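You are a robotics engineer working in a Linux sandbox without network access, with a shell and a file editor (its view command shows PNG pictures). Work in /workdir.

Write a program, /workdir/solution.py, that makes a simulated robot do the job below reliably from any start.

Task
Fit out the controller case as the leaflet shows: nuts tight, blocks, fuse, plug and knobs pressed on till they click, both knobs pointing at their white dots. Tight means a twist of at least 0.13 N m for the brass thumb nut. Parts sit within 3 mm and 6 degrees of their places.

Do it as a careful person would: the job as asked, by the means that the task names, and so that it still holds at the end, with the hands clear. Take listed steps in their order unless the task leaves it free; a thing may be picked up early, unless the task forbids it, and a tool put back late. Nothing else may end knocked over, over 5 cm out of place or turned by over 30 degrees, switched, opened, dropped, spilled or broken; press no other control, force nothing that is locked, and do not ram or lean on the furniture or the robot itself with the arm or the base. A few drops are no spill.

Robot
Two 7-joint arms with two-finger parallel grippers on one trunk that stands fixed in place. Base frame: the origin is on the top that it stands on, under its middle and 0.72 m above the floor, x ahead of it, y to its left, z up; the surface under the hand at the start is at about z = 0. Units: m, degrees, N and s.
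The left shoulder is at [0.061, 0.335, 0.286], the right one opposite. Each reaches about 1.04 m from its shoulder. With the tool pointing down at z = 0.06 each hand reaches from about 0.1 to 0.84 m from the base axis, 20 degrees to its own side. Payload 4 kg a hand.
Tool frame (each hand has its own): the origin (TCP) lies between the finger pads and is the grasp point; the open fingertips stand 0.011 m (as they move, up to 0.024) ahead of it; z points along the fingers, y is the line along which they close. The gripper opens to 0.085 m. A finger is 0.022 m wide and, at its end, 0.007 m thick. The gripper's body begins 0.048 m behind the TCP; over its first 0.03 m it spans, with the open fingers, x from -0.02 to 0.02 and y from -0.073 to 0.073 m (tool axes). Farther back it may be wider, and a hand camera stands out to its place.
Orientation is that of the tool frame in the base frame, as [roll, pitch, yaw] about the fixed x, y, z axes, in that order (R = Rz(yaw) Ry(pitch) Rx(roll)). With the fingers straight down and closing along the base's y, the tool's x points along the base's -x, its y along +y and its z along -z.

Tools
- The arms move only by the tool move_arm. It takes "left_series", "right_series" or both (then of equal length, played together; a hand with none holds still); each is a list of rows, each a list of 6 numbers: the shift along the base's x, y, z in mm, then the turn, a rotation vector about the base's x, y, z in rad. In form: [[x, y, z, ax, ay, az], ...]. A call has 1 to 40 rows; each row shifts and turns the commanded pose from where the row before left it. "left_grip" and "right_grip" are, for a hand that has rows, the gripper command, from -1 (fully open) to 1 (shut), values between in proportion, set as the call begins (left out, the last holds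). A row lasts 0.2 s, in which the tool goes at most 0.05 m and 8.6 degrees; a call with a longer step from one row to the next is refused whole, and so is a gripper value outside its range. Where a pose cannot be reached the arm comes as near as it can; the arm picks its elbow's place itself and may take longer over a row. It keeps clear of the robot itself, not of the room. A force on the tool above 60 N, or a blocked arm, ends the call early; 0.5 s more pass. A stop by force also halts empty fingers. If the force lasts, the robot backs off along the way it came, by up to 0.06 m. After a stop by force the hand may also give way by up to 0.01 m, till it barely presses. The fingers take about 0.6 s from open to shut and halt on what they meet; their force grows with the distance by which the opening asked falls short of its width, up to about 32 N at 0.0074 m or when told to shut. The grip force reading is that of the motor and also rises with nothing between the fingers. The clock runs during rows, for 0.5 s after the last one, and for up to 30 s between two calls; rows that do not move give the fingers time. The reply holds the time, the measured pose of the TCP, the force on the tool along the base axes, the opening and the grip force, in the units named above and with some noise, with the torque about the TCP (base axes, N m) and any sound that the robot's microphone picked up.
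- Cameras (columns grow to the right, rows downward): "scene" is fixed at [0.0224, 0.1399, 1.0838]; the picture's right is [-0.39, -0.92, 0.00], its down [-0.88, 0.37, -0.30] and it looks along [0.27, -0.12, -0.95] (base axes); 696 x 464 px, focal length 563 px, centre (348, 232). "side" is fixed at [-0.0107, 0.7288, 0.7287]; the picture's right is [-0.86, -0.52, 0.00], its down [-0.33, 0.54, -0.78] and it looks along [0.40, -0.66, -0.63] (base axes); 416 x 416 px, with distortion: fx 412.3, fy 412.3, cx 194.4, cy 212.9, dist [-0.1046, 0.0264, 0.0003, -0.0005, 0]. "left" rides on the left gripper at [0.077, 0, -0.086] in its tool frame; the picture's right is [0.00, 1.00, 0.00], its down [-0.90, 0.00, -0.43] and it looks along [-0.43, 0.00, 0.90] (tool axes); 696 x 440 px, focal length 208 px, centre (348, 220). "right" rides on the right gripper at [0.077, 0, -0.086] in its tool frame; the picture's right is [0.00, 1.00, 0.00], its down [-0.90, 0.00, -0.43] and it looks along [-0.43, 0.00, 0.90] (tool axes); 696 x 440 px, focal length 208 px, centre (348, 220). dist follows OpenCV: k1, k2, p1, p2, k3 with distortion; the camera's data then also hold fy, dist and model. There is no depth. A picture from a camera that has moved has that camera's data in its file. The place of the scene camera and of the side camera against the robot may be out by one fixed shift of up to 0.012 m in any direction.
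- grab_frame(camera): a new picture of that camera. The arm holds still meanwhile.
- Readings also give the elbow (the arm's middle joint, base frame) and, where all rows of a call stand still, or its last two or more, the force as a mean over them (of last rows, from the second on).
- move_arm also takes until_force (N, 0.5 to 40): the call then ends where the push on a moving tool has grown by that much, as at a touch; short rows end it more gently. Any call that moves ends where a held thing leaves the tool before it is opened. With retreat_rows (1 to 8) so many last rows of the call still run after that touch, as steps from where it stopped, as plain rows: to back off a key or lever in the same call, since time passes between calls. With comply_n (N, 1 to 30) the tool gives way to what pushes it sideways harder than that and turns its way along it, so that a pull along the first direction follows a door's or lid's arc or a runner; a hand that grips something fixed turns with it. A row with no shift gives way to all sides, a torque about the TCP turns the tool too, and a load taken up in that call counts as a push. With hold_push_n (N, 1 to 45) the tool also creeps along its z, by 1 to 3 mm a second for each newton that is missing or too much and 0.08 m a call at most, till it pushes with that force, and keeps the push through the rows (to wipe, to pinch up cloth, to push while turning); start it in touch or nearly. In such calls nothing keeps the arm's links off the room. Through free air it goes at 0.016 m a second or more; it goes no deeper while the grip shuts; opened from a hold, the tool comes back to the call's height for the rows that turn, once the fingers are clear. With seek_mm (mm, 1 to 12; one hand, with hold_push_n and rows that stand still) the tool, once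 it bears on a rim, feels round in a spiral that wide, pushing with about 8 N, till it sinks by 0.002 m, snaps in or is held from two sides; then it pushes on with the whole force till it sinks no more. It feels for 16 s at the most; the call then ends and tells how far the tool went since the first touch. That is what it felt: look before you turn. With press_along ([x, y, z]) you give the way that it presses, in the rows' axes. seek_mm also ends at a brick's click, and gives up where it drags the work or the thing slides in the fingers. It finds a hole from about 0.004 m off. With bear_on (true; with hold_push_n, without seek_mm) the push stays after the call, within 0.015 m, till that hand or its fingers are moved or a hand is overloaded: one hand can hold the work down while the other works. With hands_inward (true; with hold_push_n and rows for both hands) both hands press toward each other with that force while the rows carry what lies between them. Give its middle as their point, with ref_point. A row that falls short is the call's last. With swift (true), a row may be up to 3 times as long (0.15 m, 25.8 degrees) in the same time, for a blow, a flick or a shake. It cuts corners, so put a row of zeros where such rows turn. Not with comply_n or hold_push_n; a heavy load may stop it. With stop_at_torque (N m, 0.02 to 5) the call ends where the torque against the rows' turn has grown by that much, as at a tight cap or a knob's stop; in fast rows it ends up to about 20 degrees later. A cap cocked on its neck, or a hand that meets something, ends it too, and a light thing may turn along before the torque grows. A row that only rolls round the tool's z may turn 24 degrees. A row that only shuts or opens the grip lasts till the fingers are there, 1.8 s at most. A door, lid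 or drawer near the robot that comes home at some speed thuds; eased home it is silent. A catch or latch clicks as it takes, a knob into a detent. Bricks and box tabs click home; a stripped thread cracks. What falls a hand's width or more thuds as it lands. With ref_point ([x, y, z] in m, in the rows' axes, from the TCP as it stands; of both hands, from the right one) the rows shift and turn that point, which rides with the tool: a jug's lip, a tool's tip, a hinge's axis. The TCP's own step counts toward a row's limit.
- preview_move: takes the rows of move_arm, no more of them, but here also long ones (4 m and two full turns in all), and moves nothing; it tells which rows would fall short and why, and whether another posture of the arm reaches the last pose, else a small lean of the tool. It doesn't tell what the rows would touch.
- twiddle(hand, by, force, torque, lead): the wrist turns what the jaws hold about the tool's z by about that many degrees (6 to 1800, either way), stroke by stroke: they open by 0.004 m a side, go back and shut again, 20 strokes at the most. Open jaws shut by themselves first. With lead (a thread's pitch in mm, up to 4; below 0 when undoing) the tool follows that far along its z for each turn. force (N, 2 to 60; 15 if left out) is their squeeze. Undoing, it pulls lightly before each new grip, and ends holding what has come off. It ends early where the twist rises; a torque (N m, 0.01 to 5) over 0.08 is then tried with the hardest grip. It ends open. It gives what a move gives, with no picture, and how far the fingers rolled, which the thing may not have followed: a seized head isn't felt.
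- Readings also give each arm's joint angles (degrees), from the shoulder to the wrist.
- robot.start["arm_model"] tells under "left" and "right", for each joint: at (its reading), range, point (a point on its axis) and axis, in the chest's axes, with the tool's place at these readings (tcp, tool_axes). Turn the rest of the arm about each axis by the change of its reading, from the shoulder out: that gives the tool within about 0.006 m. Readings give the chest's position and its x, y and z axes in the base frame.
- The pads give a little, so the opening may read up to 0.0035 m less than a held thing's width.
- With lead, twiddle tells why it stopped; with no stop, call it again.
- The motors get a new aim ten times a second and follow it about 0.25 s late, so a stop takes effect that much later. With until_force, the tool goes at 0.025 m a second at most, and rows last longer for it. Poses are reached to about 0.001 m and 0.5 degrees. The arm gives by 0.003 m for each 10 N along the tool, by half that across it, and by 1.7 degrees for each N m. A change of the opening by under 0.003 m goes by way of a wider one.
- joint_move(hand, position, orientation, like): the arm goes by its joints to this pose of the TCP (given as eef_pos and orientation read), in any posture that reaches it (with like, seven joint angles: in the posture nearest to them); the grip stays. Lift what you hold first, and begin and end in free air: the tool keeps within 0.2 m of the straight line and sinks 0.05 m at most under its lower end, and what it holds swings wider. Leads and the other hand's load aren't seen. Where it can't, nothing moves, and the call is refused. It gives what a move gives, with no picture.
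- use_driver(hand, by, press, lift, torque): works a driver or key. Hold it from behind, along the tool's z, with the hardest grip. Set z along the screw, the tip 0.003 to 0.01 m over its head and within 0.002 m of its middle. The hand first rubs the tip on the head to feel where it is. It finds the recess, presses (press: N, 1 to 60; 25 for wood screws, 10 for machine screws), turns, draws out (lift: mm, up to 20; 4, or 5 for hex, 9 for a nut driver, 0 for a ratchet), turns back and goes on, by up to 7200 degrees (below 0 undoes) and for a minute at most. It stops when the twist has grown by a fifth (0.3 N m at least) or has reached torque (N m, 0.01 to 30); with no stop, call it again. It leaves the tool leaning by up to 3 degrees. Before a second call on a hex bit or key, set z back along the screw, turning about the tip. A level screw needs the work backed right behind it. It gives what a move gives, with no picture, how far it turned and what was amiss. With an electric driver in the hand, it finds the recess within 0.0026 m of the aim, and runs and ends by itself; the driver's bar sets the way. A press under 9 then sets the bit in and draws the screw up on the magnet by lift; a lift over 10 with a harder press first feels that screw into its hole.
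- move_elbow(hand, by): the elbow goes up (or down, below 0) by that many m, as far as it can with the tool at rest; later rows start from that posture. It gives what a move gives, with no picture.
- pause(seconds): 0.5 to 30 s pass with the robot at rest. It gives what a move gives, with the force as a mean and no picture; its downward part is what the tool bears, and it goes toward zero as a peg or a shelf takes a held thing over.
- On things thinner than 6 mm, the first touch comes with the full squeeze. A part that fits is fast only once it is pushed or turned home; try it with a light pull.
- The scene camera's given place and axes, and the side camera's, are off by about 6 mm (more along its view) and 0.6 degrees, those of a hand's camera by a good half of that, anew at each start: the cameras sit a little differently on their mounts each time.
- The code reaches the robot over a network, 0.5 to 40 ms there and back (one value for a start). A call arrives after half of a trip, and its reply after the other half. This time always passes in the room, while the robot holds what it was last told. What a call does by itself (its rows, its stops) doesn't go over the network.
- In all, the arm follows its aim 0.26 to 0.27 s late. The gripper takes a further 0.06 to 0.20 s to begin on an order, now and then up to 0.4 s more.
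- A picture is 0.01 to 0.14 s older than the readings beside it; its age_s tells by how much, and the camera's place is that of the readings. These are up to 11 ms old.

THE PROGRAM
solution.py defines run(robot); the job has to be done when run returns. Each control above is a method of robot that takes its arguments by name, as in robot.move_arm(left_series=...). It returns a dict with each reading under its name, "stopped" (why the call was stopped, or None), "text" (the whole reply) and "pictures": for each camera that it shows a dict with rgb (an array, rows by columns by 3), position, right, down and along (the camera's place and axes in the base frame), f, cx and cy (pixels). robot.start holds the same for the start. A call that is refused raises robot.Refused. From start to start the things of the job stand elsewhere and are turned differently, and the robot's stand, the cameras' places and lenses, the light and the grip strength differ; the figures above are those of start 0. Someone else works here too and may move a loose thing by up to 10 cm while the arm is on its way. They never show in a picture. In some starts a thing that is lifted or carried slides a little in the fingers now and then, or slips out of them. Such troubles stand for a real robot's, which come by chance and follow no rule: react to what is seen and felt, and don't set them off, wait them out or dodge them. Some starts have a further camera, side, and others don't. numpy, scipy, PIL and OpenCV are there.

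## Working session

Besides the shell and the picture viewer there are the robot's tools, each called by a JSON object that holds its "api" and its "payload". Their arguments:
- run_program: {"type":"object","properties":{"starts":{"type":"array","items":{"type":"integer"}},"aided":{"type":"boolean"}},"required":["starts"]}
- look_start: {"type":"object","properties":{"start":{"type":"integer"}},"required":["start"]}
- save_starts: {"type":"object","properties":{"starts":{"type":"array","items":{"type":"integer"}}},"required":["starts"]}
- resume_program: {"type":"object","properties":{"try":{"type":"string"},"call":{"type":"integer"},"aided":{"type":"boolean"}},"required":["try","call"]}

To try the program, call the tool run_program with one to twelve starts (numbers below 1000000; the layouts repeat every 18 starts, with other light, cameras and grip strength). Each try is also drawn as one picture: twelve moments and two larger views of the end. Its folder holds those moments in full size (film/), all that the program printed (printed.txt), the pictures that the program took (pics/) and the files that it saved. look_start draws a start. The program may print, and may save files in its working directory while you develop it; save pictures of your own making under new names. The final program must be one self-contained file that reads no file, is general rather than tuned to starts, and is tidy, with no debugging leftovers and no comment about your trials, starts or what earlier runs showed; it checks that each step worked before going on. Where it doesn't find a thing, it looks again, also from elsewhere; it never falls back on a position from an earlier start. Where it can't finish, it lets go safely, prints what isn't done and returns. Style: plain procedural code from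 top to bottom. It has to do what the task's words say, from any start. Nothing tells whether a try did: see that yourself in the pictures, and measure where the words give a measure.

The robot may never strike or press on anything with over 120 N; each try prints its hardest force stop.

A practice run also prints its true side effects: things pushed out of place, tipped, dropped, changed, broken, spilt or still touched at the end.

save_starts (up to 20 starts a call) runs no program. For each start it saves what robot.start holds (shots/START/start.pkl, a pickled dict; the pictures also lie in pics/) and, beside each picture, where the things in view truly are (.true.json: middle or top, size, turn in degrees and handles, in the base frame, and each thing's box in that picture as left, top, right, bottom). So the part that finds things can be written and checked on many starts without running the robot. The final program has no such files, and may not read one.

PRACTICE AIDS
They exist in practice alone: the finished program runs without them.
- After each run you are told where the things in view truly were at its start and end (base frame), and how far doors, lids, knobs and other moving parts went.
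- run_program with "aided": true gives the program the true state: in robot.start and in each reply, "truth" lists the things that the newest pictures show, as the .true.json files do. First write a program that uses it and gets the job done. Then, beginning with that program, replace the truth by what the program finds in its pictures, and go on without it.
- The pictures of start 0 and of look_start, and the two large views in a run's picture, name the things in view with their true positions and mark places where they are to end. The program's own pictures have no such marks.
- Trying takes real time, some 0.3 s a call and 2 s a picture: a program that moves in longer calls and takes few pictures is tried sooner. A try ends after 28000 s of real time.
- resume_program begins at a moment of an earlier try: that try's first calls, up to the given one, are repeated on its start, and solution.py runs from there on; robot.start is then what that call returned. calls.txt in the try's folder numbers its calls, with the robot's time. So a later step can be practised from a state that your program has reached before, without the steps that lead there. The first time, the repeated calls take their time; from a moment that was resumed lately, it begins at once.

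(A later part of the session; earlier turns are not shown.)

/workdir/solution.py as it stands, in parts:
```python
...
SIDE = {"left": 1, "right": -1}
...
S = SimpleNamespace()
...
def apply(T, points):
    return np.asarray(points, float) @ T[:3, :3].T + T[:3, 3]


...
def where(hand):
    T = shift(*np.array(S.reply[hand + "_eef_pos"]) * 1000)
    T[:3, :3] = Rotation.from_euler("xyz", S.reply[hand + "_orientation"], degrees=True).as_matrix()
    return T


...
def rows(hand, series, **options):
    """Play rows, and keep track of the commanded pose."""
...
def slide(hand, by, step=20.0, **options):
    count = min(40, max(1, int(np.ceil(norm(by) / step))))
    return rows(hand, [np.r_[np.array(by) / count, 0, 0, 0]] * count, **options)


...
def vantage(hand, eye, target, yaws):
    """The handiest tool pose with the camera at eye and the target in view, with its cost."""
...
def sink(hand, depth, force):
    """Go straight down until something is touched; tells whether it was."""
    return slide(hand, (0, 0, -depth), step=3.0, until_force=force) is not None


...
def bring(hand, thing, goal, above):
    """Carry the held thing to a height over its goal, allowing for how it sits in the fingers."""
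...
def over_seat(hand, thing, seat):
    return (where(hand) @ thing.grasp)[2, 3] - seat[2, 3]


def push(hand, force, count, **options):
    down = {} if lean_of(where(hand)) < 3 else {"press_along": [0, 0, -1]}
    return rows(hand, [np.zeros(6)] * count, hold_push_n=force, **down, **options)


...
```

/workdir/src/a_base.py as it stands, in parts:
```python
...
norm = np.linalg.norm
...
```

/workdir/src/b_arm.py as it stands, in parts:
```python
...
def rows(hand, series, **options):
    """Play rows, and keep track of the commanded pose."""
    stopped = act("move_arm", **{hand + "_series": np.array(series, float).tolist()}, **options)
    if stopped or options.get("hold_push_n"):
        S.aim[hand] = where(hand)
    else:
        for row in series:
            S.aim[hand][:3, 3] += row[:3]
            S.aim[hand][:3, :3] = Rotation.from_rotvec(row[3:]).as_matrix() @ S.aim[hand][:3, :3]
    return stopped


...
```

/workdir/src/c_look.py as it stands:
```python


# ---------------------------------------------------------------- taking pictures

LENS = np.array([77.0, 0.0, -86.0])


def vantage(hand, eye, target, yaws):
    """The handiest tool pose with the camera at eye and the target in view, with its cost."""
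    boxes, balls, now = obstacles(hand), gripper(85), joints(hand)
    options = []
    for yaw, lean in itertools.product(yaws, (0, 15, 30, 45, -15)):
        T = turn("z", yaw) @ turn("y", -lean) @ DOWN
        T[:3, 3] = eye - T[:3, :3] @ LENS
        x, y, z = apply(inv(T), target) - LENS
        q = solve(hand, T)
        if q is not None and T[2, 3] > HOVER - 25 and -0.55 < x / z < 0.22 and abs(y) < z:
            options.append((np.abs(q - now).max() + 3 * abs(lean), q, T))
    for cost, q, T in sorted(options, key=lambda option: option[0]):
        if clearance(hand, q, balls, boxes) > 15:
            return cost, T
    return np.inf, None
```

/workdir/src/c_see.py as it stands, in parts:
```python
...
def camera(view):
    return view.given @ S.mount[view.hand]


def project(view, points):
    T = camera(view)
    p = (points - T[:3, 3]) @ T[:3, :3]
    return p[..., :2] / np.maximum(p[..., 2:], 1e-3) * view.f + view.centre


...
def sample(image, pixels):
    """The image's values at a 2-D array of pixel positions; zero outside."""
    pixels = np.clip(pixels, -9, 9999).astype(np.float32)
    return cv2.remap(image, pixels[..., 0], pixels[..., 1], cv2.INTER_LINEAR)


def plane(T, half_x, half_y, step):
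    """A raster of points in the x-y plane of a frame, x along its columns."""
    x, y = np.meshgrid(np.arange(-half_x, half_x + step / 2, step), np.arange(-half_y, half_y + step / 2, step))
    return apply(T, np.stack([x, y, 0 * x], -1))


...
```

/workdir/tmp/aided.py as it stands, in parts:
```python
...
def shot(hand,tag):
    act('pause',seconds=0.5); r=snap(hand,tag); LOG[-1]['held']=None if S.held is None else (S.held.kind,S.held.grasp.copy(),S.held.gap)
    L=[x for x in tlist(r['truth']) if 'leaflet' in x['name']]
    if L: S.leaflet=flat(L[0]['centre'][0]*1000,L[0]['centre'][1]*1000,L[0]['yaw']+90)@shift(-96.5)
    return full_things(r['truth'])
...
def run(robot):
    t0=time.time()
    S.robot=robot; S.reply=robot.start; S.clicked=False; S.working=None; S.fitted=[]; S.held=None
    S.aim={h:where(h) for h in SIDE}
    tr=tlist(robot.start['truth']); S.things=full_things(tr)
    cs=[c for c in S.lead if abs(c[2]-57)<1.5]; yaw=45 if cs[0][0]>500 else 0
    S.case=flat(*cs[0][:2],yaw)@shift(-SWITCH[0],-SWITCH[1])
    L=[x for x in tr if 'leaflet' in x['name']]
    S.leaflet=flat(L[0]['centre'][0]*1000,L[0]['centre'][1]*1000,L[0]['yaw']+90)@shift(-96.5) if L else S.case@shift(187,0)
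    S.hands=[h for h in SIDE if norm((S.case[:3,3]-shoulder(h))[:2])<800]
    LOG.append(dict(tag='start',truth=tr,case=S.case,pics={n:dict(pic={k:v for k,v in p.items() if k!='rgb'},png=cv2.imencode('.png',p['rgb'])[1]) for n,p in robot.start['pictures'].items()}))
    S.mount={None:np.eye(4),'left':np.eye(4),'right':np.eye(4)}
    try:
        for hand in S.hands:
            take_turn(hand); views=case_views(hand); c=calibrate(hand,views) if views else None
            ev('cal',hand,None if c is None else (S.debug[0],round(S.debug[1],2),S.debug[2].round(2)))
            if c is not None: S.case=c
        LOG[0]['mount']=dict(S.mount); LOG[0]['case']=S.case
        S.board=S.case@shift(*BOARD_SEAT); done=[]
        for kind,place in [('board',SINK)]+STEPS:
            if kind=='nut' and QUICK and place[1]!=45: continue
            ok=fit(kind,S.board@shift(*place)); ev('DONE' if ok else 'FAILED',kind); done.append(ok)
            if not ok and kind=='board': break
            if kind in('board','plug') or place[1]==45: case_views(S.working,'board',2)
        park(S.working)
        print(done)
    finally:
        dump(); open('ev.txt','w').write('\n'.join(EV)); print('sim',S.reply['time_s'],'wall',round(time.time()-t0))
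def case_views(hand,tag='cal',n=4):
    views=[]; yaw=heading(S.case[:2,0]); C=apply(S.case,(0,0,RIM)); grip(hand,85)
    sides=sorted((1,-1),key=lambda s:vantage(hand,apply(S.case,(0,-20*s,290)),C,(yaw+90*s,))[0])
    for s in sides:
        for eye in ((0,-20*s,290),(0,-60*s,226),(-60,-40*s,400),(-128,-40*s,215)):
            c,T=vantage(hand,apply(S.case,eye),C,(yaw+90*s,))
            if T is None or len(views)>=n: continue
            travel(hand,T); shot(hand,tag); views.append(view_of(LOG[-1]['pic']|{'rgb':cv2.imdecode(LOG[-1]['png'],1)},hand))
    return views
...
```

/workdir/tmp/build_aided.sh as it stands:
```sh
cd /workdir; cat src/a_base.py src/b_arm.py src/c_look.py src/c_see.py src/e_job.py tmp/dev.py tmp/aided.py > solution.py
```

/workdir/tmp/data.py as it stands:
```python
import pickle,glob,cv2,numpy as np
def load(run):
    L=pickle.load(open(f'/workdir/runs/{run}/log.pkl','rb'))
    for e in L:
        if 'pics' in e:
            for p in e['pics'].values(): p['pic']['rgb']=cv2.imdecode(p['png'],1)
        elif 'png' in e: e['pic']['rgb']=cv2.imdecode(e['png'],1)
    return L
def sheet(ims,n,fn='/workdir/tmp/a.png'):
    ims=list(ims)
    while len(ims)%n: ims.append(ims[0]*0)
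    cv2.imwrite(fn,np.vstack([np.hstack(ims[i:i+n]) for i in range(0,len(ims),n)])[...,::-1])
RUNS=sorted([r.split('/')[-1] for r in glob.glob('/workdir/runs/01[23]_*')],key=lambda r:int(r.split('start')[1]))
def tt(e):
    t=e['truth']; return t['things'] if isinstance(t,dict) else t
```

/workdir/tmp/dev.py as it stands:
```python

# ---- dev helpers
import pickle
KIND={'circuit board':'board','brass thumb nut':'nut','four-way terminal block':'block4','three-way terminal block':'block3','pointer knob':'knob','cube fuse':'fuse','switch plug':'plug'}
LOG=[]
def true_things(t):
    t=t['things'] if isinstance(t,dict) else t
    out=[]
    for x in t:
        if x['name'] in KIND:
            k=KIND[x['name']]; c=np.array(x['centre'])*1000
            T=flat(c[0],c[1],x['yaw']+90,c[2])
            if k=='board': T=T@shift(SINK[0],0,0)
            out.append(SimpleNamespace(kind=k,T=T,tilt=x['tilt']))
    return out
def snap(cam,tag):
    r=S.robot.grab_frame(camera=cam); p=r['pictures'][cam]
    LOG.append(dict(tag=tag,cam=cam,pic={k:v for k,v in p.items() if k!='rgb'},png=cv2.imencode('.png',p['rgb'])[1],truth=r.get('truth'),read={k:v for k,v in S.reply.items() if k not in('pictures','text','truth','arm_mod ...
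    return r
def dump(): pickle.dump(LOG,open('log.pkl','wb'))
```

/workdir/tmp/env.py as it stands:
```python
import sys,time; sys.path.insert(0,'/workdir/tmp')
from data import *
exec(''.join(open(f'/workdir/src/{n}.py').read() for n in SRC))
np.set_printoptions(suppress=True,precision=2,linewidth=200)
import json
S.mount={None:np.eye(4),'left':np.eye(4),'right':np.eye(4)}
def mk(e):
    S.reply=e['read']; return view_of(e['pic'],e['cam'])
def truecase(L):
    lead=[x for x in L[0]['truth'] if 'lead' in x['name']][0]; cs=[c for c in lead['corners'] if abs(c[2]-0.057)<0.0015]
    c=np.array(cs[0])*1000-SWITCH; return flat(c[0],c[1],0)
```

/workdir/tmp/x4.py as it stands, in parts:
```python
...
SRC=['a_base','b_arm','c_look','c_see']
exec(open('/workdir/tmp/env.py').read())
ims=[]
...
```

View /workdir/tmp/a.png

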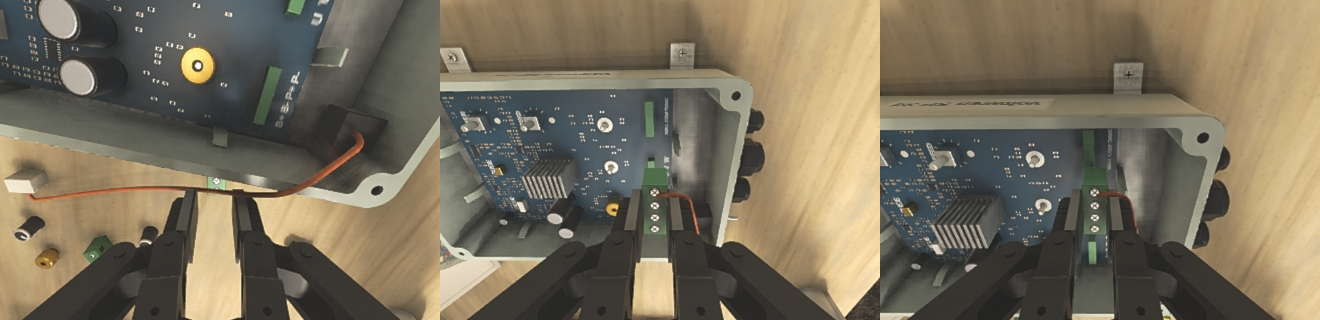

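```bash
cd /workdir; f(){ awk -v a=$2 -v b=$3 '$1>=a && $1<=b' runs/015_start$1/ev.txt | sed -E "s/; the commanded pose.*\[\] \[/ [/; s/stopped in row/row/; s/\((left|right) hand\)//; s/move_arm//; s/'//g; s/ +/ /g; s/the force on the tool changed by as much as was asked/touch/" | cut -c1-150; echo; }; f 4 530 700 | grep -v hold | head -24; ls runs/015_start9/film; python - <<'E'
import sys; sys.path.insert(0,'/workdir/tmp')
from data import *
L=load('015_start4'); ims=[e['pic']['rgb'][100:340,200:500] for e in L[1:] if e['tag'] in('pre plug','hold plug')][:6]
L=load('015_start9'); ims+=[cv2.resize(e['pic']['rgb'],(300,240)) for e in L[-2:]]
sheet(ims,4)
E
```

```text
530 locate knob [518. 248. 10.] moved 0.0 tilt 0
536 pick left knob lean 0.2 gap 35.0
539 {until_force: 5} -> None [] [518.8 247.9 32.9] lean 0.2 F [ 0.4 -0.4 -0.6] gap 35.0
557 {until_force: 4} -> row 4 : touch [480.7 -41.5 86. ] lean 0.2 F [0. 0. 0.5] gap 14.7
570 DONE knob
575 locate knob [600. 282. 10.] moved 0.0 tilt 0
582 pick left knob lean 0.1 gap 34.8
586 {until_force: 5} -> None [] [600.1 281.2 31.8] lean 0.1 F [-0.1 0.6 0.1] gap 34.8
599 {until_force: 4} -> row 4 : touch [430.3 -42.9 85.2] lean 0.1 F [-0.6 -1.1 0.3] gap 14.3
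610 DONE knob
614 locate plug [462. 150. 9.] moved 0.0 tilt 0
620 pick left plug lean 0.1 gap 33.3
624 {until_force: 5} -> None [] [458.7 164.2 30.7] lean 0.1 F [-0.9 0.1 0.9] gap 33.6
639 {until_force: 3} -> row 6 : touch [424.9 208. 32.3] lean 0.2 F [-0.4 0. 1.2] gap 13.3
646 locate plug [439. 205. 9.] moved 3.9 tilt 0
656 pick left plug lean 0.1 gap 41.6
660 {until_force: 5} -> None [] [438.4 204.6 31.4] lean 0.1 F [ 1.1 0.1 -0.5] gap 41.6
668 locate plug [437. 200. 9.] moved 5.4 tilt 0
672 pick left plug lean 0.2 gap 40.2
676 {until_force: 5} -> None [] [436.9 199.7 31.3] lean 0.2 F [-0.7 -0.7 0.1] gap 40.2
683 locate plug [441. 193. 9.] moved 8.1 tilt 0
688 pick left plug lean 0.2 gap 41.6
691 {until_force: 5} -> None [] [440.4 193.5 31. ] lean 0.2 F [-0.2 0. 0.1] gap 41.6
699 locate plug [444. 186. 9.] moved 7.6 tilt 0
00_0s.png
01_38s.png
02_76s.png
03_116s.png
04_339s.png
05_470s.png
06_658s.png
07_823s.png
08_889s.png
09_920s.png
10_952s.png
11_985s.png
```

View /workdir/tmp/a.png

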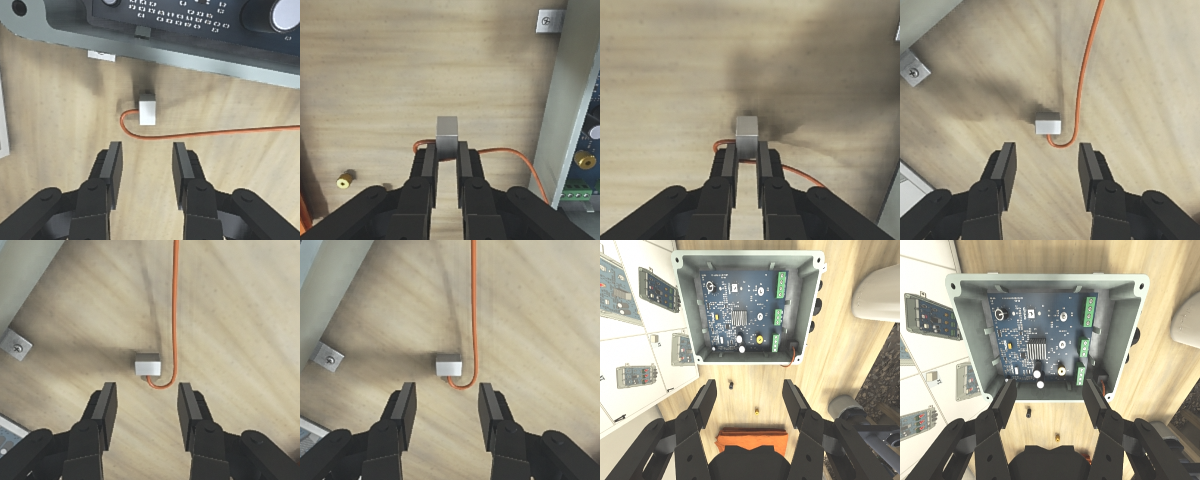

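```bash
cd /workdir; grep -h -B3 -E 'DONE (plug|fuse|block|knob)' runs/015_start{0,10,11,12,15}/ev.txt | grep snap | sed -E "s/.*move_arm (\{[^}]*\}).*\] \[(.*)\] lean (\S+) F (.*) gap.*/\1 \4/" | awk '{print $1,$2,$3,$4}' | cut -c1-40 | sed -E 's/ \[.*//' | sort | uniq -c; python - <<'E'
s=open('/workdir/tmp/aided.py').read()
s=s.replace("""        for eye in ((0,-20*s,290),(0,-60*s,226),(-60,-40*s,400),(-128,-40*s,215)):
            c,T=vantage(hand,apply(S.case,eye),C,(yaw+90*s,))
            if T is None or len(views)>=n: continue""","""        for eye in ((-60,-40*s,400),(0,-20*s,290),(0,-60*s,226))[::1 if s==sides[0] else -1]:
            c,T=vantage(hand,apply(S.case,eye),C,(yaw+90*s,))
            if T is None or len(views)>=n: continue""").replace("tag='cal',n=4","tag='cal',n=6").replace("S.debug[2].round(2)","S.debug[2][6:].round(1).tolist()")
open('/workdir/tmp/aided.py','w').write(s)
E
sh tmp/build_aided.sh; cat >> solution.py <<'E'
STEPS=[("knob",(72,-50,16))]
_let_go=let_go
def yawnow(hand):
    return [(t.raw['yaw'],t.raw['centre'],t.tilt) for t in shot(hand,'x') if t.kind=='knob' and t.T[2,3]>30]
def let_go(hand,thing):
    if thing.kind=='knob':
        print('seated',yawnow(hand))
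        for a in (20,-40,60,-40):
            st=rows(hand,[[0,0,0,0,0,np.radians(np.sign(a)*4)]]*(abs(a)//4),stop_at_torque=0.15)
            print(a,st,S.reply[hand+'_torque'],[l for l in S.reply['text'].splitlines() if l.startswith('heard')],yawnow(hand))
        st=slide(hand,(0,0,12),step=1.0,until_force=20); print('pull',st,S.reply[hand+'_ft_force'],yawnow(hand))
    _let_go(hand,thing)
E
sed -i 's/^        for hand in S.hands:\n            take_turn/X/' solution.py
```

```text
      8 {'hold_push_n': 25, 'press_along':
     21 {'hold_push_n': 25, 'seek_mm': 3}
      4 {'until_force': 4}
```

{"api": "run_program", "payload": {"starts": [0], "aided": true}}

```text
start 0: the program ran to its end; ended at 175 s after 115 calls; force stops 0; side effects: none; picture: runs/016_start0/film.png
truly, at the start (base frame, m): circuit board middle [0.431, -0.301, 0.018], turned -85.0 degrees; brass thumb nut middle [0.282, 0.323, 0.008], turned -88.0 degrees; brass thumb nut middle [0.379, 0.336, 0.008], turned 110.0 degrees; brass thumb nut middle [0.326, 0.183, 0.008], turned 108.0 degrees; four-way terminal block middle [0.216, 0.226, 0.011], turned -41.0 degrees; three-way terminal block middle [0.381, 0.137, 0.011], turned -152.0 degrees; four-way terminal block middle [0.265, 0.173, 0.011], turned -29.0 degrees; pointer knob middle [0.431, 0.143, 0.01], turned -65.0 degrees; pointer knob middle [0.433, 0.318, 0.01], turned -153.0 degrees; cube fuse middle [0.064, -0.058, 0.011], turned 6.0 degrees; switch plug middle [0.393, 0.213, 0.009], turned 40.0 degrees; folded orange t-shirt middle [0.399, 0.548, 0.029], turned -89.0 degrees; folded orange t-shirt middle [0.406, 0.551, 0.009], turned -91.0 degrees; orange switch lead middle [0.335, 0.132, 0.03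]; controller leaflet middle [0.679, 0.01, 0.133], turned -90.0 degrees
truly, at the end (base frame, m): circuit board middle [0.405, 0.01, 0.049], turned -90.0 degrees; brass thumb nut middle [0.282, 0.323, 0.008], turned -88.0 degrees; brass thumb nut middle [0.379, 0.336, 0.008], turned 110.0 degrees; brass thumb nut middle [0.326, 0.183, 0.008], turned 108.0 degrees; four-way terminal block middle [0.216, 0.226, 0.011], turned -41.0 degrees; three-way terminal block middle [0.381, 0.137, 0.011], turned -152.0 degrees; four-way terminal block middle [0.265, 0.173, 0.011], turned -29.0 degrees; pointer knob middle [0.477, -0.04, 0.051], turned -91.0 degrees; pointer knob middle [0.433, 0.318, 0.01], turned -153.0 degrees; cube fuse middle [0.064, -0.058, 0.011], turned 6.0 degrees; switch plug middle [0.393, 0.213, 0.009], turned 40.0 degrees; folded orange t-shirt middle [0.399, 0.548, 0.029], turned -89.0 degrees; folded orange t-shirt middle [0.406, 0.551, 0.009], turned -91.0 degrees
seated [(-91.0, [0.477, -0.04, 0.051], 0)]
20 None [-0.01, -0.02, -0.02] [] [(-72.0, [0.477, -0.04, 0.052], 0)]
-40 None [0.0, -0.01, 0.01] [] [(-112.0, [0.477, -0.04, 0.051], 0)]
60 None [-0.04, 0.01, -0.05] [] [(-53.0, [0.477, -0.04, 0.051], 0)]
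-40 stopped in row 10 (right hand): the torque grew by the amount asked; the commanded pose is now the measured one [0.01, -0.02, -0.04] [] [(-91.0, [0.477, -0.039, 0.051], 0)]
pull None [1.1, -0.1, -2.0] [(-91.0, [0.476, -0.04, 0.062], 2)]
[True, True]
sim 174.8 wall 200
```

```bash
cd /workdir; f(){ awk -v a=$2 -v b=$3 '$1>=a && $1<=b' runs/$1/ev.txt | sed -E "s/; the commanded pose is now the measured one//; s/; the commanded pose.*\[\] \[/ [/; s/stopped in row/row/; s/\((left|right) hand\)//; s/move_arm//; s/'//g; s/ +/ /g; s/the force on the tool changed by as much as was asked/touch/; s/it sank and bears again, or is held from two sides/sank/;s/; the commanded pose is now t//" | cut -c1-170; echo; }; declare -f f > tmp/f.sh; f 016_start0 0 200; grep -h -E 'knob' -A0 runs/015_start{4,12,15}/ev.txt >/dev/null; f 015_start12 480 640 | grep -E 'hold_push|touch|hold knob|DONE'
```

```text
29 cal left (20, np.float64(0.15), [395.6, 10.6, -0.2])
63 cal right (20, np.float64(0.16), [394.6, 11.1, -0.1])
68 locate board [ 443. -300. 18.] moved 0.0 tilt 0
73 pick right board lean 0.2 gap 53.9
76 {until_force: 5} -> None [] [ 442.8 -299.2 34.7] lean 0.2 F [0.6 0.2 0. ] gap 53.7
84 hold board d [ 0.1 -0.4 -0.4] tilt 0 dyaw -0.1 gap 34.1
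87 hold board d [-0. 0. -0.1] tilt 0 dyaw -0.1 gap 34.1
88 {until_force: 5} -> row 3 : touch [416.7 10.9 80.1] lean 0.2 F [-0.6 -0.2 -1.7] gap 34.1
107 {hold_push_n: 6, seek_mm: 4} -> None [] [417.1 10.5 65.7] lean 0.6 F [-0.1 -0.2 6. ] gap 34.1
111 DONE board
122 locate knob [431. 143. 10.] moved 0.0 tilt 0
127 pick right knob lean 0.1 gap 27.3
130 {until_force: 5} -> None [] [430.1 143.1 31.8] lean 0.1 F [-0.5 0.2 -0.6] gap 27.3
137 hold knob d [-0.2 -0.4 0.3] tilt 1 dyaw -0.9 gap 14.2
139 hold knob d [-0.5 -0.1 -0.2] tilt 1 dyaw -0.9 gap 14.2
141 {until_force: 4} -> row 5 : touch [477.2 -38.5 85.1] lean 0.1 F [0.1 0.2 0.6] gap 14.2
143 {hold_push_n: 25, seek_mm: 3} -> row 2 : sank [heard: snap] [476.5 -40.1 73.5] lean 0.3 F [-1.5 -0.7 1. ] gap 14.2
163 {stop_at_torque: 0.15} -> row 10 : the torque grew by the amount asked [476.8 -39.5 73.5] lean 0.2 F [ 0.1 -0.2 -0.3] gap 14.2
167 {until_force: 20} -> None [] [475.7 -40. 84.5] lean 0.6 F [ 1.1 -0.1 -2. ] gap 14.2
172 DONE knob

489 {until_force: 4} -> row 5 : touch [476. 10.5 75.4] lean 15.0 F [1.2 0.3 1.3] gap 13.4
494 {hold_push_n: 25, press_along: [0, 0, -1], seek_mm: 3} -> row 2 : sank [heard: snap] [476.9 14.7 67.3] lean 15.8 F [0.5 0. 0.4] gap 13.4
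498 DONE fuse
520 hold knob d [-0.2 -0. 0.6] tilt 0 dyaw 0.1 gap 15.0
522 hold knob d [0.3 0.5 0.3] tilt 0 dyaw 0.1 gap 15.0
523 {until_force: 4} -> row 5 : touch [475.3 -43.4 85.5] lean 0.1 F [0. 0.5 0.9] gap 15.0
532 {hold_push_n: 25, seek_mm: 3} -> row 2 : sank [heard: snap] [476.9 -39.2 66.9] lean 0.5 F [-0.6 -0.9 1.2] gap 13.8
535 DONE knob
566 hold knob d [0. 0.5 0.3] tilt 0 dyaw 0.9 gap 15.1
568 hold knob d [-0.7 0.2 -0.3] tilt 0 dyaw 0.9 gap 15.1
570 {until_force: 4} -> row 4 : touch [425.4 -44.3 85.6] lean 0.3 F [ 0.1 -0.6 0.7] gap 15.1
577 {hold_push_n: 25, seek_mm: 3} -> row 2 : sankh [heard: snap] [426.4 -40.8 70.1] lean 0.7 F [ 1.3 -0.3 0.9] gap 14.6
581 DONE knob
608 {until_force: 3} -> row 6 : touch [447.2 206.4 30.6] lean 0.2 F [-0.9 0.7 0.8] gap 12.9
```

```bash
cd /workdir; grep -E ' 14[0-9]\.' runs/016_start0/calls.txt; sh tmp/build_aided.sh; cat >> solution.py <<'E'
def yawnow(hand):
    return [(t.raw['yaw'],t.raw['centre'],t.tilt) for t in shot(hand,'x') if t.kind=='knob' and t.T[2,3]>30]
def run(robot):
    S.robot=robot; S.reply=robot.start; S.clicked=False; S.held=None; S.aim={h:where(h) for h in SIDE}; hand='right'; S.lead=np.zeros((1,3))
    def pull(tag,F):
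        z=where(hand)[2,3]; st=slide(hand,(0,0,6),step=0.5,until_force=F); print(tag,F,bool(st),round(where(hand)[2,3]-z,1),S.reply[hand+'_ft_force'],yawnow(hand))
        S.clicked=False; sink(hand,8,6); print('   back',S.clicked,round(where(hand)[2,3],1))
    def twist_(a):
        S.clicked=False
        for i in range(abs(a)//4):
            rows(hand,[[0,0,0,0,0,np.radians(np.sign(a)*4)]]+[np.zeros(6)]*3); print(S.reply[hand+'_torque'][2],end=' ')
        print('turn',a,S.clicked,yawnow(hand))
    pull('fresh',4)
    twist_(16); pull('after turn',4)
    twist_(-16); pull('after back',4); pull('x',8); pull('x',14); pull('x',22)
E
```

```text
93 140.8 s move_arm
94 143.3 s move_arm
95 144.4 s pause
96 144.4 s grab_frame
97 146.6 s move_arm
98 147.6 s pause
99 147.6 s grab_frame
```

{"api": "resume_program", "payload": {"try": "016_start0", "call": 94, "aided": true}}

```text
start 0: the program ran to its end; ended at 189 s after 36 calls; force stops 0; side effects: kit knob0 is still touched; picture: runs/017_start0/film.png
truly, at the start (base frame, m): circuit board middle [0.431, -0.301, 0.018], turned -85.0 degrees; brass thumb nut middle [0.282, 0.323, 0.008], turned -88.0 degrees; brass thumb nut middle [0.379, 0.336, 0.008], turned 110.0 degrees; brass thumb nut middle [0.326, 0.183, 0.008], turned 108.0 degrees; four-way terminal block middle [0.216, 0.226, 0.011], turned -41.0 degrees; three-way terminal block middle [0.381, 0.137, 0.011], turned -152.0 degrees; four-way terminal block middle [0.265, 0.173, 0.011], turned -29.0 degrees; pointer knob middle [0.431, 0.143, 0.01], turned -65.0 degrees; pointer knob middle [0.433, 0.318, 0.01], turned -153.0 degrees; cube fuse middle [0.064, -0.058, 0.011], turned 6.0 degrees; switch plug middle [0.393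, 0.213, 0.009], turned 40.0 degrees; folded orange t-shirt middle [0.399, 0.548, 0.029], turned -89.0 degrees; folded orange t-shirt middle [0.406, 0.551, 0.009], turned -91.0 degrees; orange switch lead middle [0.335, 0.132, 0.03]; controller leaflet middle [0.679, 0.01, 0.133], turned -90.0 degrees
truly, at the end (base frame, m): circuit board middle [0.405, 0.01, 0.049], turned -90.0 degrees; brass thumb nut middle [0.282, 0.323, 0.008], turned -88.0 degrees; brass thumb nut middle [0.379, 0.336, 0.008], turned 110.0 degrees; brass thumb nut middle [0.326, 0.183, 0.008], turned 108.0 degrees; four-way terminal block middle [0.216, 0.226, 0.011], turned -41.0 degrees; three-way terminal block middle [0.381, 0.137, 0.011], turned -152.0 degrees; four-way terminal block middle [0.265, 0.173, 0.011], turned -29.0 degrees; pointer knob middle [0.478, -0.04, 0.051], turned -92.0 degrees; pointer knob middle [0.433, 0.318, 0.01], turned -153.0 degrees; cube fuse middle [0.064, -0.058, 0.011], turned 6.0 degrees; switch plug middle [0.393, 0.213, 0.009], turned 40.0 degrees; controller leaflet middle [0.679, 0.01, 0.133], turned -90.0 degrees; orange switch lead middle [0.335, 0.132, 0.03]; folded orange t-shirt middle [0.399, 0.548, 0.029], turned -89.0 degrees; folded orange t-shirt middle [0.406, 0.551, 0.009], turned -91.0 degrees
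fresh 4 False 4.8 [-2.0, -0.6, -2.1] [(-91.0, [0.477, -0.04, 0.056], 1)]
   back False 73.4
-0.02 -0.02 -0.02 -0.05 turn 16 False [(-76.0, [0.478, -0.04, 0.051], 0)]
after turn 4 False 3.0 [-0.7, 0.3, -2.7] [(-76.0, [0.477, -0.04, 0.054], 1)]
   back False 73.3
0.02 0.07 0.02 0.04 turn -16 False [(-92.0, [0.477, -0.04, 0.051], 0)]
after back 4 False 5.3 [0.5, 0.0, -1.3] [(-92.0, [0.477, -0.04, 0.056], 1)]
   back False 73.5
x 8 False 3.6 [-0.3, -1.2, -1.7] [(-92.0, [0.477, -0.039, 0.055], 1)]
   back False 73.6
x 14 False 4.4 [0.3, 0.1, -2.2] [(-92.0, [0.477, -0.039, 0.056], 1)]
   back False 73.5
x 22 False 2.7 [-1.5, 0.3, -1.9] [(-92.0, [0.477, -0.04, 0.054], 1)]
   back False 73.5
```

```bash
cd /workdir; python - <<'E'
s=open('solution.py').read()
s=s[:s.index("    pull('fresh',4)")]+'''    print(S.reply['text'][-400:])
    for F in (8,16,30):
        S.clicked=False; st=push(hand,F,10); print('push',F,st,S.clicked,round(where(hand)[2,3],1),S.reply[hand+'_ft_force'],yawnow(hand))
        slide(hand,(0,0,F*0.3)); 
        z=where(hand)[2,3]
        for i in range(5):
            rows(hand,[[0,0,1.5,0,0,0]]+[np.zeros(6)]*3); print((round(where(hand)[2,3]-z,1),S.reply[hand+'_ft_force'][2]),end=' ')
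        print(yawnow(hand)); S.clicked=False; sink(hand,10,5); print('   back',S.clicked,round(where(hand)[2,3],1))
'''
open('solution.py','w').write(s)
E
```

```text
(no output)
```

{"api": "resume_program", "payload": {"try": "016_start0", "call": 94, "aided": true}}

```text
start 0: the program ran to its end; ended at 184 s after 36 calls; force stops 0; side effects: kit knob0 is still touched; picture: runs/018_start0/film.png
truly, at the start (base frame, m): circuit board middle [0.431, -0.301, 0.018], turned -85.0 degrees; brass thumb nut middle [0.282, 0.323, 0.008], turned -88.0 degrees; brass thumb nut middle [0.379, 0.336, 0.008], turned 110.0 degrees; brass thumb nut middle [0.326, 0.183, 0.008], turned 108.0 degrees; four-way terminal block middle [0.216, 0.226, 0.011], turned -41.0 degrees; three-way terminal block middle [0.381, 0.137, 0.011], turned -152.0 degrees; four-way terminal block middle [0.265, 0.173, 0.011], turned -29.0 degrees; pointer knob middle [0.431, 0.143, 0.01], turned -65.0 degrees; pointer knob middle [0.433, 0.318, 0.01], turned -153.0 degrees; cube fuse middle [0.064, -0.058, 0.011], turned 6.0 degrees; switch plug middle [0.393, 0.213, 0.009], turned 40.0 degrees; folded orange t-shirt middle [0.399, 0.548, 0.029], turned -89.0 degrees; folded orange t-shirt middle [0.406, 0.551, 0.009], turned -91.0 degrees; orange switch lead middle [0.335, 0.132, 0.03]; controller leaflet middle [0.679, 0.01, 0.133], turned -90.0 degrees
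truly, at the end (base frame, m): circuit board middle [0.405, 0.01, 0.049], turned -90.0 degrees; brass thumb nut middle [0.282, 0.323, 0.008], turned -88.0 degrees; brass thumb nut middle [0.379, 0.336, 0.008], turned 110.0 degrees; brass thumb nut middle [0.326, 0.183, 0.008], turned 108.0 degrees; four-way terminal block middle [0.216, 0.226, 0.011], turned -41.0 degrees; three-way terminal block middle [0.381, 0.137, 0.011], turned -152.0 degrees; four-way terminal block middle [0.265, 0.173, 0.011], turned -29.0 degrees; pointer knob middle [0.476, -0.04, 0.051], turned -93.0 degrees; pointer knob middle [0.433, 0.318, 0.01], turned -153.0 degrees; cube fuse middle [0.064, -0.058, 0.011], turned 6.0 degrees; switch plug middle [0.393, 0.213, 0.009], turned 40.0 degrees; controller leaflet middle [0.679, 0.01, 0.133], turned -90.0 degrees; orange switch lead middle [0.335, 0.132, 0.03]; folded orange t-shirt middle [0.399, 0.548, 0.029], turned -89.0 degrees; folded orange t-shirt middle [0.406, 0.551, 0.009], turned -91.0 degrees
2851, -0.1675, 0.5997]
right joints allow a turn about the tool's z of: [70.0, -360.0]
the right tool went since the first touch: [-0.0005, -0.0005, -0.0009]
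chest position: [-0.0001, 0.0001, 0.286]
chest axes: [[1.0, 0.0, 0.0], [0.0, 1.0, 0.0], [0.0, 0.0, 1.0]]
heard: snap
stopped in row 2 (right hand): it sank and bears again, or is held from two sides; the commanded pose is now the measured one
push 8 None False 73.4 [-3.6, -2.6, 7.5] [(-91.0, [0.477, -0.04, 0.051], 0)]
(np.float64(0.0), 3.0) (np.float64(0.0), -0.1) (np.float64(0.5), -1.3) (np.float64(2.8), -1.2) (np.float64(4.2), -1.4) [(-91.0, [0.477, -0.04, 0.055], 1)]
   back False 73.5
push 16 None False 73.5 [-5.9, -2.8, 15.6] [(-91.0, [0.477, -0.039, 0.051], 0)]
(np.float64(0.0), 4.2) (np.float64(0.0), 2.2) (np.float64(0.0), 0.6) (np.float64(1.8), -2.1) (np.float64(3.8), -2.7) [(-91.0, [0.477, -0.04, 0.055], 1)]
   back False 73.6
push 30 None False 66.3 [-6.7, -4.3, 28.8] [(-93.0, [0.478, -0.039, 0.051], 0)]
(np.float64(0.0), 10.4) (np.float64(0.1), 6.9) (np.float64(0.1), 2.9) (np.float64(0.1), -0.4) (np.float64(0.2), -3.0) [(-93.0, [0.476, -0.04, 0.051], 0)]
   back False 66.4
```

```bash
cd /workdir; sh tmp/build_aided.sh; cat >> solution.py <<'E'
STEPS=[("knob",(72,-50,16)),("block4", (-81, -52, 10.5)),("fuse", (72, 0, 11)),("plug", (66, 48, 9))]
def press_on(hand,thing,seat):
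    above = 20 if thing.kind == "knob" else 15
    bring(hand, thing, seat, above)
    sink(hand,above-4,4)
    if over_seat(hand,thing,seat)>6: sink(hand,over_seat(hand,thing,seat)-4,5)
    def prof(d,n,lim):
        o=[]
        for i in range(n):
            S.clicked=False; rows(hand,[[0,0,d,0,0,0]]+[np.zeros(6)]*3); F=S.reply[hand+'_ft_force'][2]
            o.append(f"{over_seat(hand,thing,seat):.1f}:{F:.0f}"+('*' if S.clicked else ''))
            if abs(F)>lim and F*d<0 or over_seat(hand,thing,seat)>9 and d>0: break
        print(thing.kind,'down' if d<0 else 'up',' '.join(o))
    prof(-1,16,16); prof(1,22,15); prof(-1,22,16)
    let_go(hand,thing)
E
```

```text
(no output)
```

{"api": "run_program", "payload": {"starts": [0], "aided": true}}

```text
start 0: the program ran to its end; ended at 553 s after 401 calls; force stops 0; side effects: none; picture: runs/019_start0/film.png
truly, at the start (base frame, m): circuit board middle [0.431, -0.301, 0.018], turned -85.0 degrees; brass thumb nut middle [0.282, 0.323, 0.008], turned -88.0 degrees; brass thumb nut middle [0.379, 0.336, 0.008], turned 110.0 degrees; brass thumb nut middle [0.326, 0.183, 0.008], turned 108.0 degrees; four-way terminal block middle [0.216, 0.226, 0.011], turned -41.0 degrees; three-way terminal block middle [0.381, 0.137, 0.011], turned -152.0 degrees; four-way terminal block middle [0.265, 0.173, 0.011], turned -29.0 degrees; pointer knob middle [0.431, 0.143, 0.01], turned -65.0 degrees; pointer knob middle [0.433, 0.318, 0.01], turned -153.0 degrees; cube fuse middle [0.064, -0.058, 0.011], turned 6.0 degrees; switch plug middle [0.393, 0.213, 0.009], turned 40.0 degrees; folded orange t-shirt middle [0.399, 0.548, 0.029], turned -89.0 degrees; folded orange t-shirt middle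 [0.406, 0.551, 0.009], turned -91.0 degrees; orange switch lead middle [0.335, 0.132, 0.03]; controller leaflet middle [0.679, 0.01, 0.133], turned -90.0 degrees
truly, at the end (base frame, m): circuit board middle [0.405, 0.01, 0.049], turned -90.0 degrees; brass thumb nut middle [0.282, 0.323, 0.008], turned -88.0 degrees; brass thumb nut middle [0.379, 0.336, 0.008], turned 110.0 degrees; brass thumb nut middle [0.326, 0.183, 0.008], turned 108.0 degrees; four-way terminal block middle [0.216, 0.226, 0.011], turned -41.0 degrees; three-way terminal block middle [0.381, 0.137, 0.011], turned -153.0 degrees; four-way terminal block middle [0.324, -0.042, 0.044], turned -90.0 degrees; pointer knob middle [0.477, -0.04, 0.051], turned -92.0 degrees; pointer knob middle [0.433, 0.318, 0.01], turned -153.0 degrees; cube fuse middle [0.477, 0.01, 0.044], turned -90.0 degrees; switch plug middle [0.471, 0.058, 0.042], turned -89.0 degrees; folded orange t-shirt middle [0.399, 0.548, 0.029], turned -89.0 degrees; folded orange t-shirt middle [0.406, 0.551, 0.009], turned -91.0 degrees
truly, parts that move: second ball valve lever turns from 90 (shut) to 0 (open) degrees: -0 at the start, -0 to -0 on the way, -0 at the end
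knob down 3.1:0 2.1:2 1.2:3* 1.2:4 1.2:6 1.2:7 1.2:9 1.2:12 1.2:13 1.2:16
knob up 1.2:14 1.2:11 1.2:7 1.2:5 1.2:3 1.2:4 1.2:2 1.7:-1 2.6:-2 3.8:-2 4.2:-2 5.5:-2 6.0:-2 6.4:-2 7.6:-2 9.0:-2
knob down 7.6:-2 6.7:-3 5.9:-2 4.6:-1 4.2:-1 3.9:-2 2.7:-1 1.5:-0 1.4:1 1.4:4 1.4:7 1.4:6 1.4:8 1.3:11 1.3:13 1.3:13 1.3:15 1.3:16
block4 down 3.1:-0 2.1:1 1.3:0 0.4:2* 0.4:6 0.4:8 0.4:9 0.4:12 0.4:14 0.4:14 0.4:18
block4 up 0.4:15 0.4:15 0.4:10 0.4:10 0.4:5 0.4:4 0.4:4 0.9:-2 2.0:-1 2.3:-2 3.4:-1 4.4:-4 5.9:-2 6.2:-3 7.2:-3 8.6:-2 9.0:-4
block4 down 9.0:-2 7.2:-2 5.2:-3 4.7:-2 4.0:-3 2.7:-2 1.7:-2 1.0:-1 0.8:0 0.1:2 0.1:3 0.1:4 0.1:8 0.1:10 0.1:12 0.1:14 0.1:16
fuse down 5.8:2 5.8:2 5.8:5 5.5:5 4.9:7 4.3:9 4.3:8 3.6:10 3.6:10 3.1:12 0.7:8 -0.4:8* -0.6:12 -0.4:13 -0.4:15 -0.4:16
fuse up -0.4:14 -0.4:12 -0.4:10 -0.4:9 -0.4:7 -0.4:5 -0.4:5 -0.4:3 -0.7:1 -0.7:-1 0.5:-2 2.4:-1 2.1:-1 4.1:-2 4.7:-2 6.3:-2 6.6:-2 7.9:-1 8.9:-2 10.3:-2
fuse down 9.5:-2 8.7:-1 8.3:-2 6.6:-2 5.2:-2 3.3:-2 2.8:0 2.5:-1 1.3:-0 0.5:-2 -0.2:2 -0.2:5 -0.2:6 -0.2:7 -0.3:9 -0.6:10 -0.6:12 -0.6:14 -0.6:15 -0.6:16
plug down 4.8:3 4.4:5 4.3:5 4.1:7 3.2:7 2.9:9 1.9:11 -0.0:9* -0.2:8 -0.5:9 -0.5:11 -0.5:14 -0.8:15 -0.8:16
plug up -0.8:15 -0.8:12 -0.8:12 -0.8:9 -0.8:8 -0.8:6 -0.8:4 -0.8:4 -0.8:2 -0.7:2 -0.7:0 -0.5:-2 -0.4:-2 1.3:-3 2.4:-2 4.4:-2 6.0:-3 7.1:-2 7.8:-2 9.0:-2 9.8:-2
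plug down 9.9:-3 9.2:-0 8.0:-1 6.2:-1 5.2:-1 4.9:-0 4.7:-0 2.8:0 1.4:0 1.0:0 -0.3:0 -0.3:4 -0.4:4 -0.4:7 -0.4:6 -0.6:8 -0.6:11 -0.6:11 -0.7:14 -0.7:13 -0.7:14 -0.7:19
[True, True, True, True, True]
sim 553.2 wall 823
```

```bash
cd /workdir
cat > tmp/x5.py <<'E'
import sys; sys.path.insert(0,'/workdir/tmp')
SRC=['a_base','b_arm','c_look','c_see']
exec(open('/workdir/tmp/env.py').read())
ims=[]
for s in (1,7,8,9,13,14):
    L=load(f'015_start{s}'); S.mount.update(L[0]['mount']); seen={}
    for e in L[1:]:
        if e['cam']=='scene' or e['tag'].startswith('hold'): continue
        v=mk(e)
        for x in tt(e):
            if x.get('tilt',0)>20 and any(k in x['name'] for k in('block','nut','knob','fuse','plug')):
                c=np.array(x['centre'])*1000; px=project(v,c); d=norm(camera(v)[:3,3]-c)
                key=(x['name'],x['tilt']//20,tuple((camera(v)[:3,3]//60).astype(int)))
                if d<260 and sample(v.free,px[None,None])[0,0]>0 and key not in seen and sum(k[:2]==key[:2] for k in seen)<2:
                    seen[key]=1; r=30*208/d
                    im=sample(v.rgb,px+plane(np.eye(4),r,r,r/74.5)[:150,:150,:2]).astype(np.uint8).copy()
                    cv2.putText(im,f"{s} {x['name'].split()[-1]} {x['tilt']}",(2,12),0,0.45,(255,0,0)); ims.append(im)
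sheet(ims,8)
E
python tmp/x5.py
```

```text
(no output)
```

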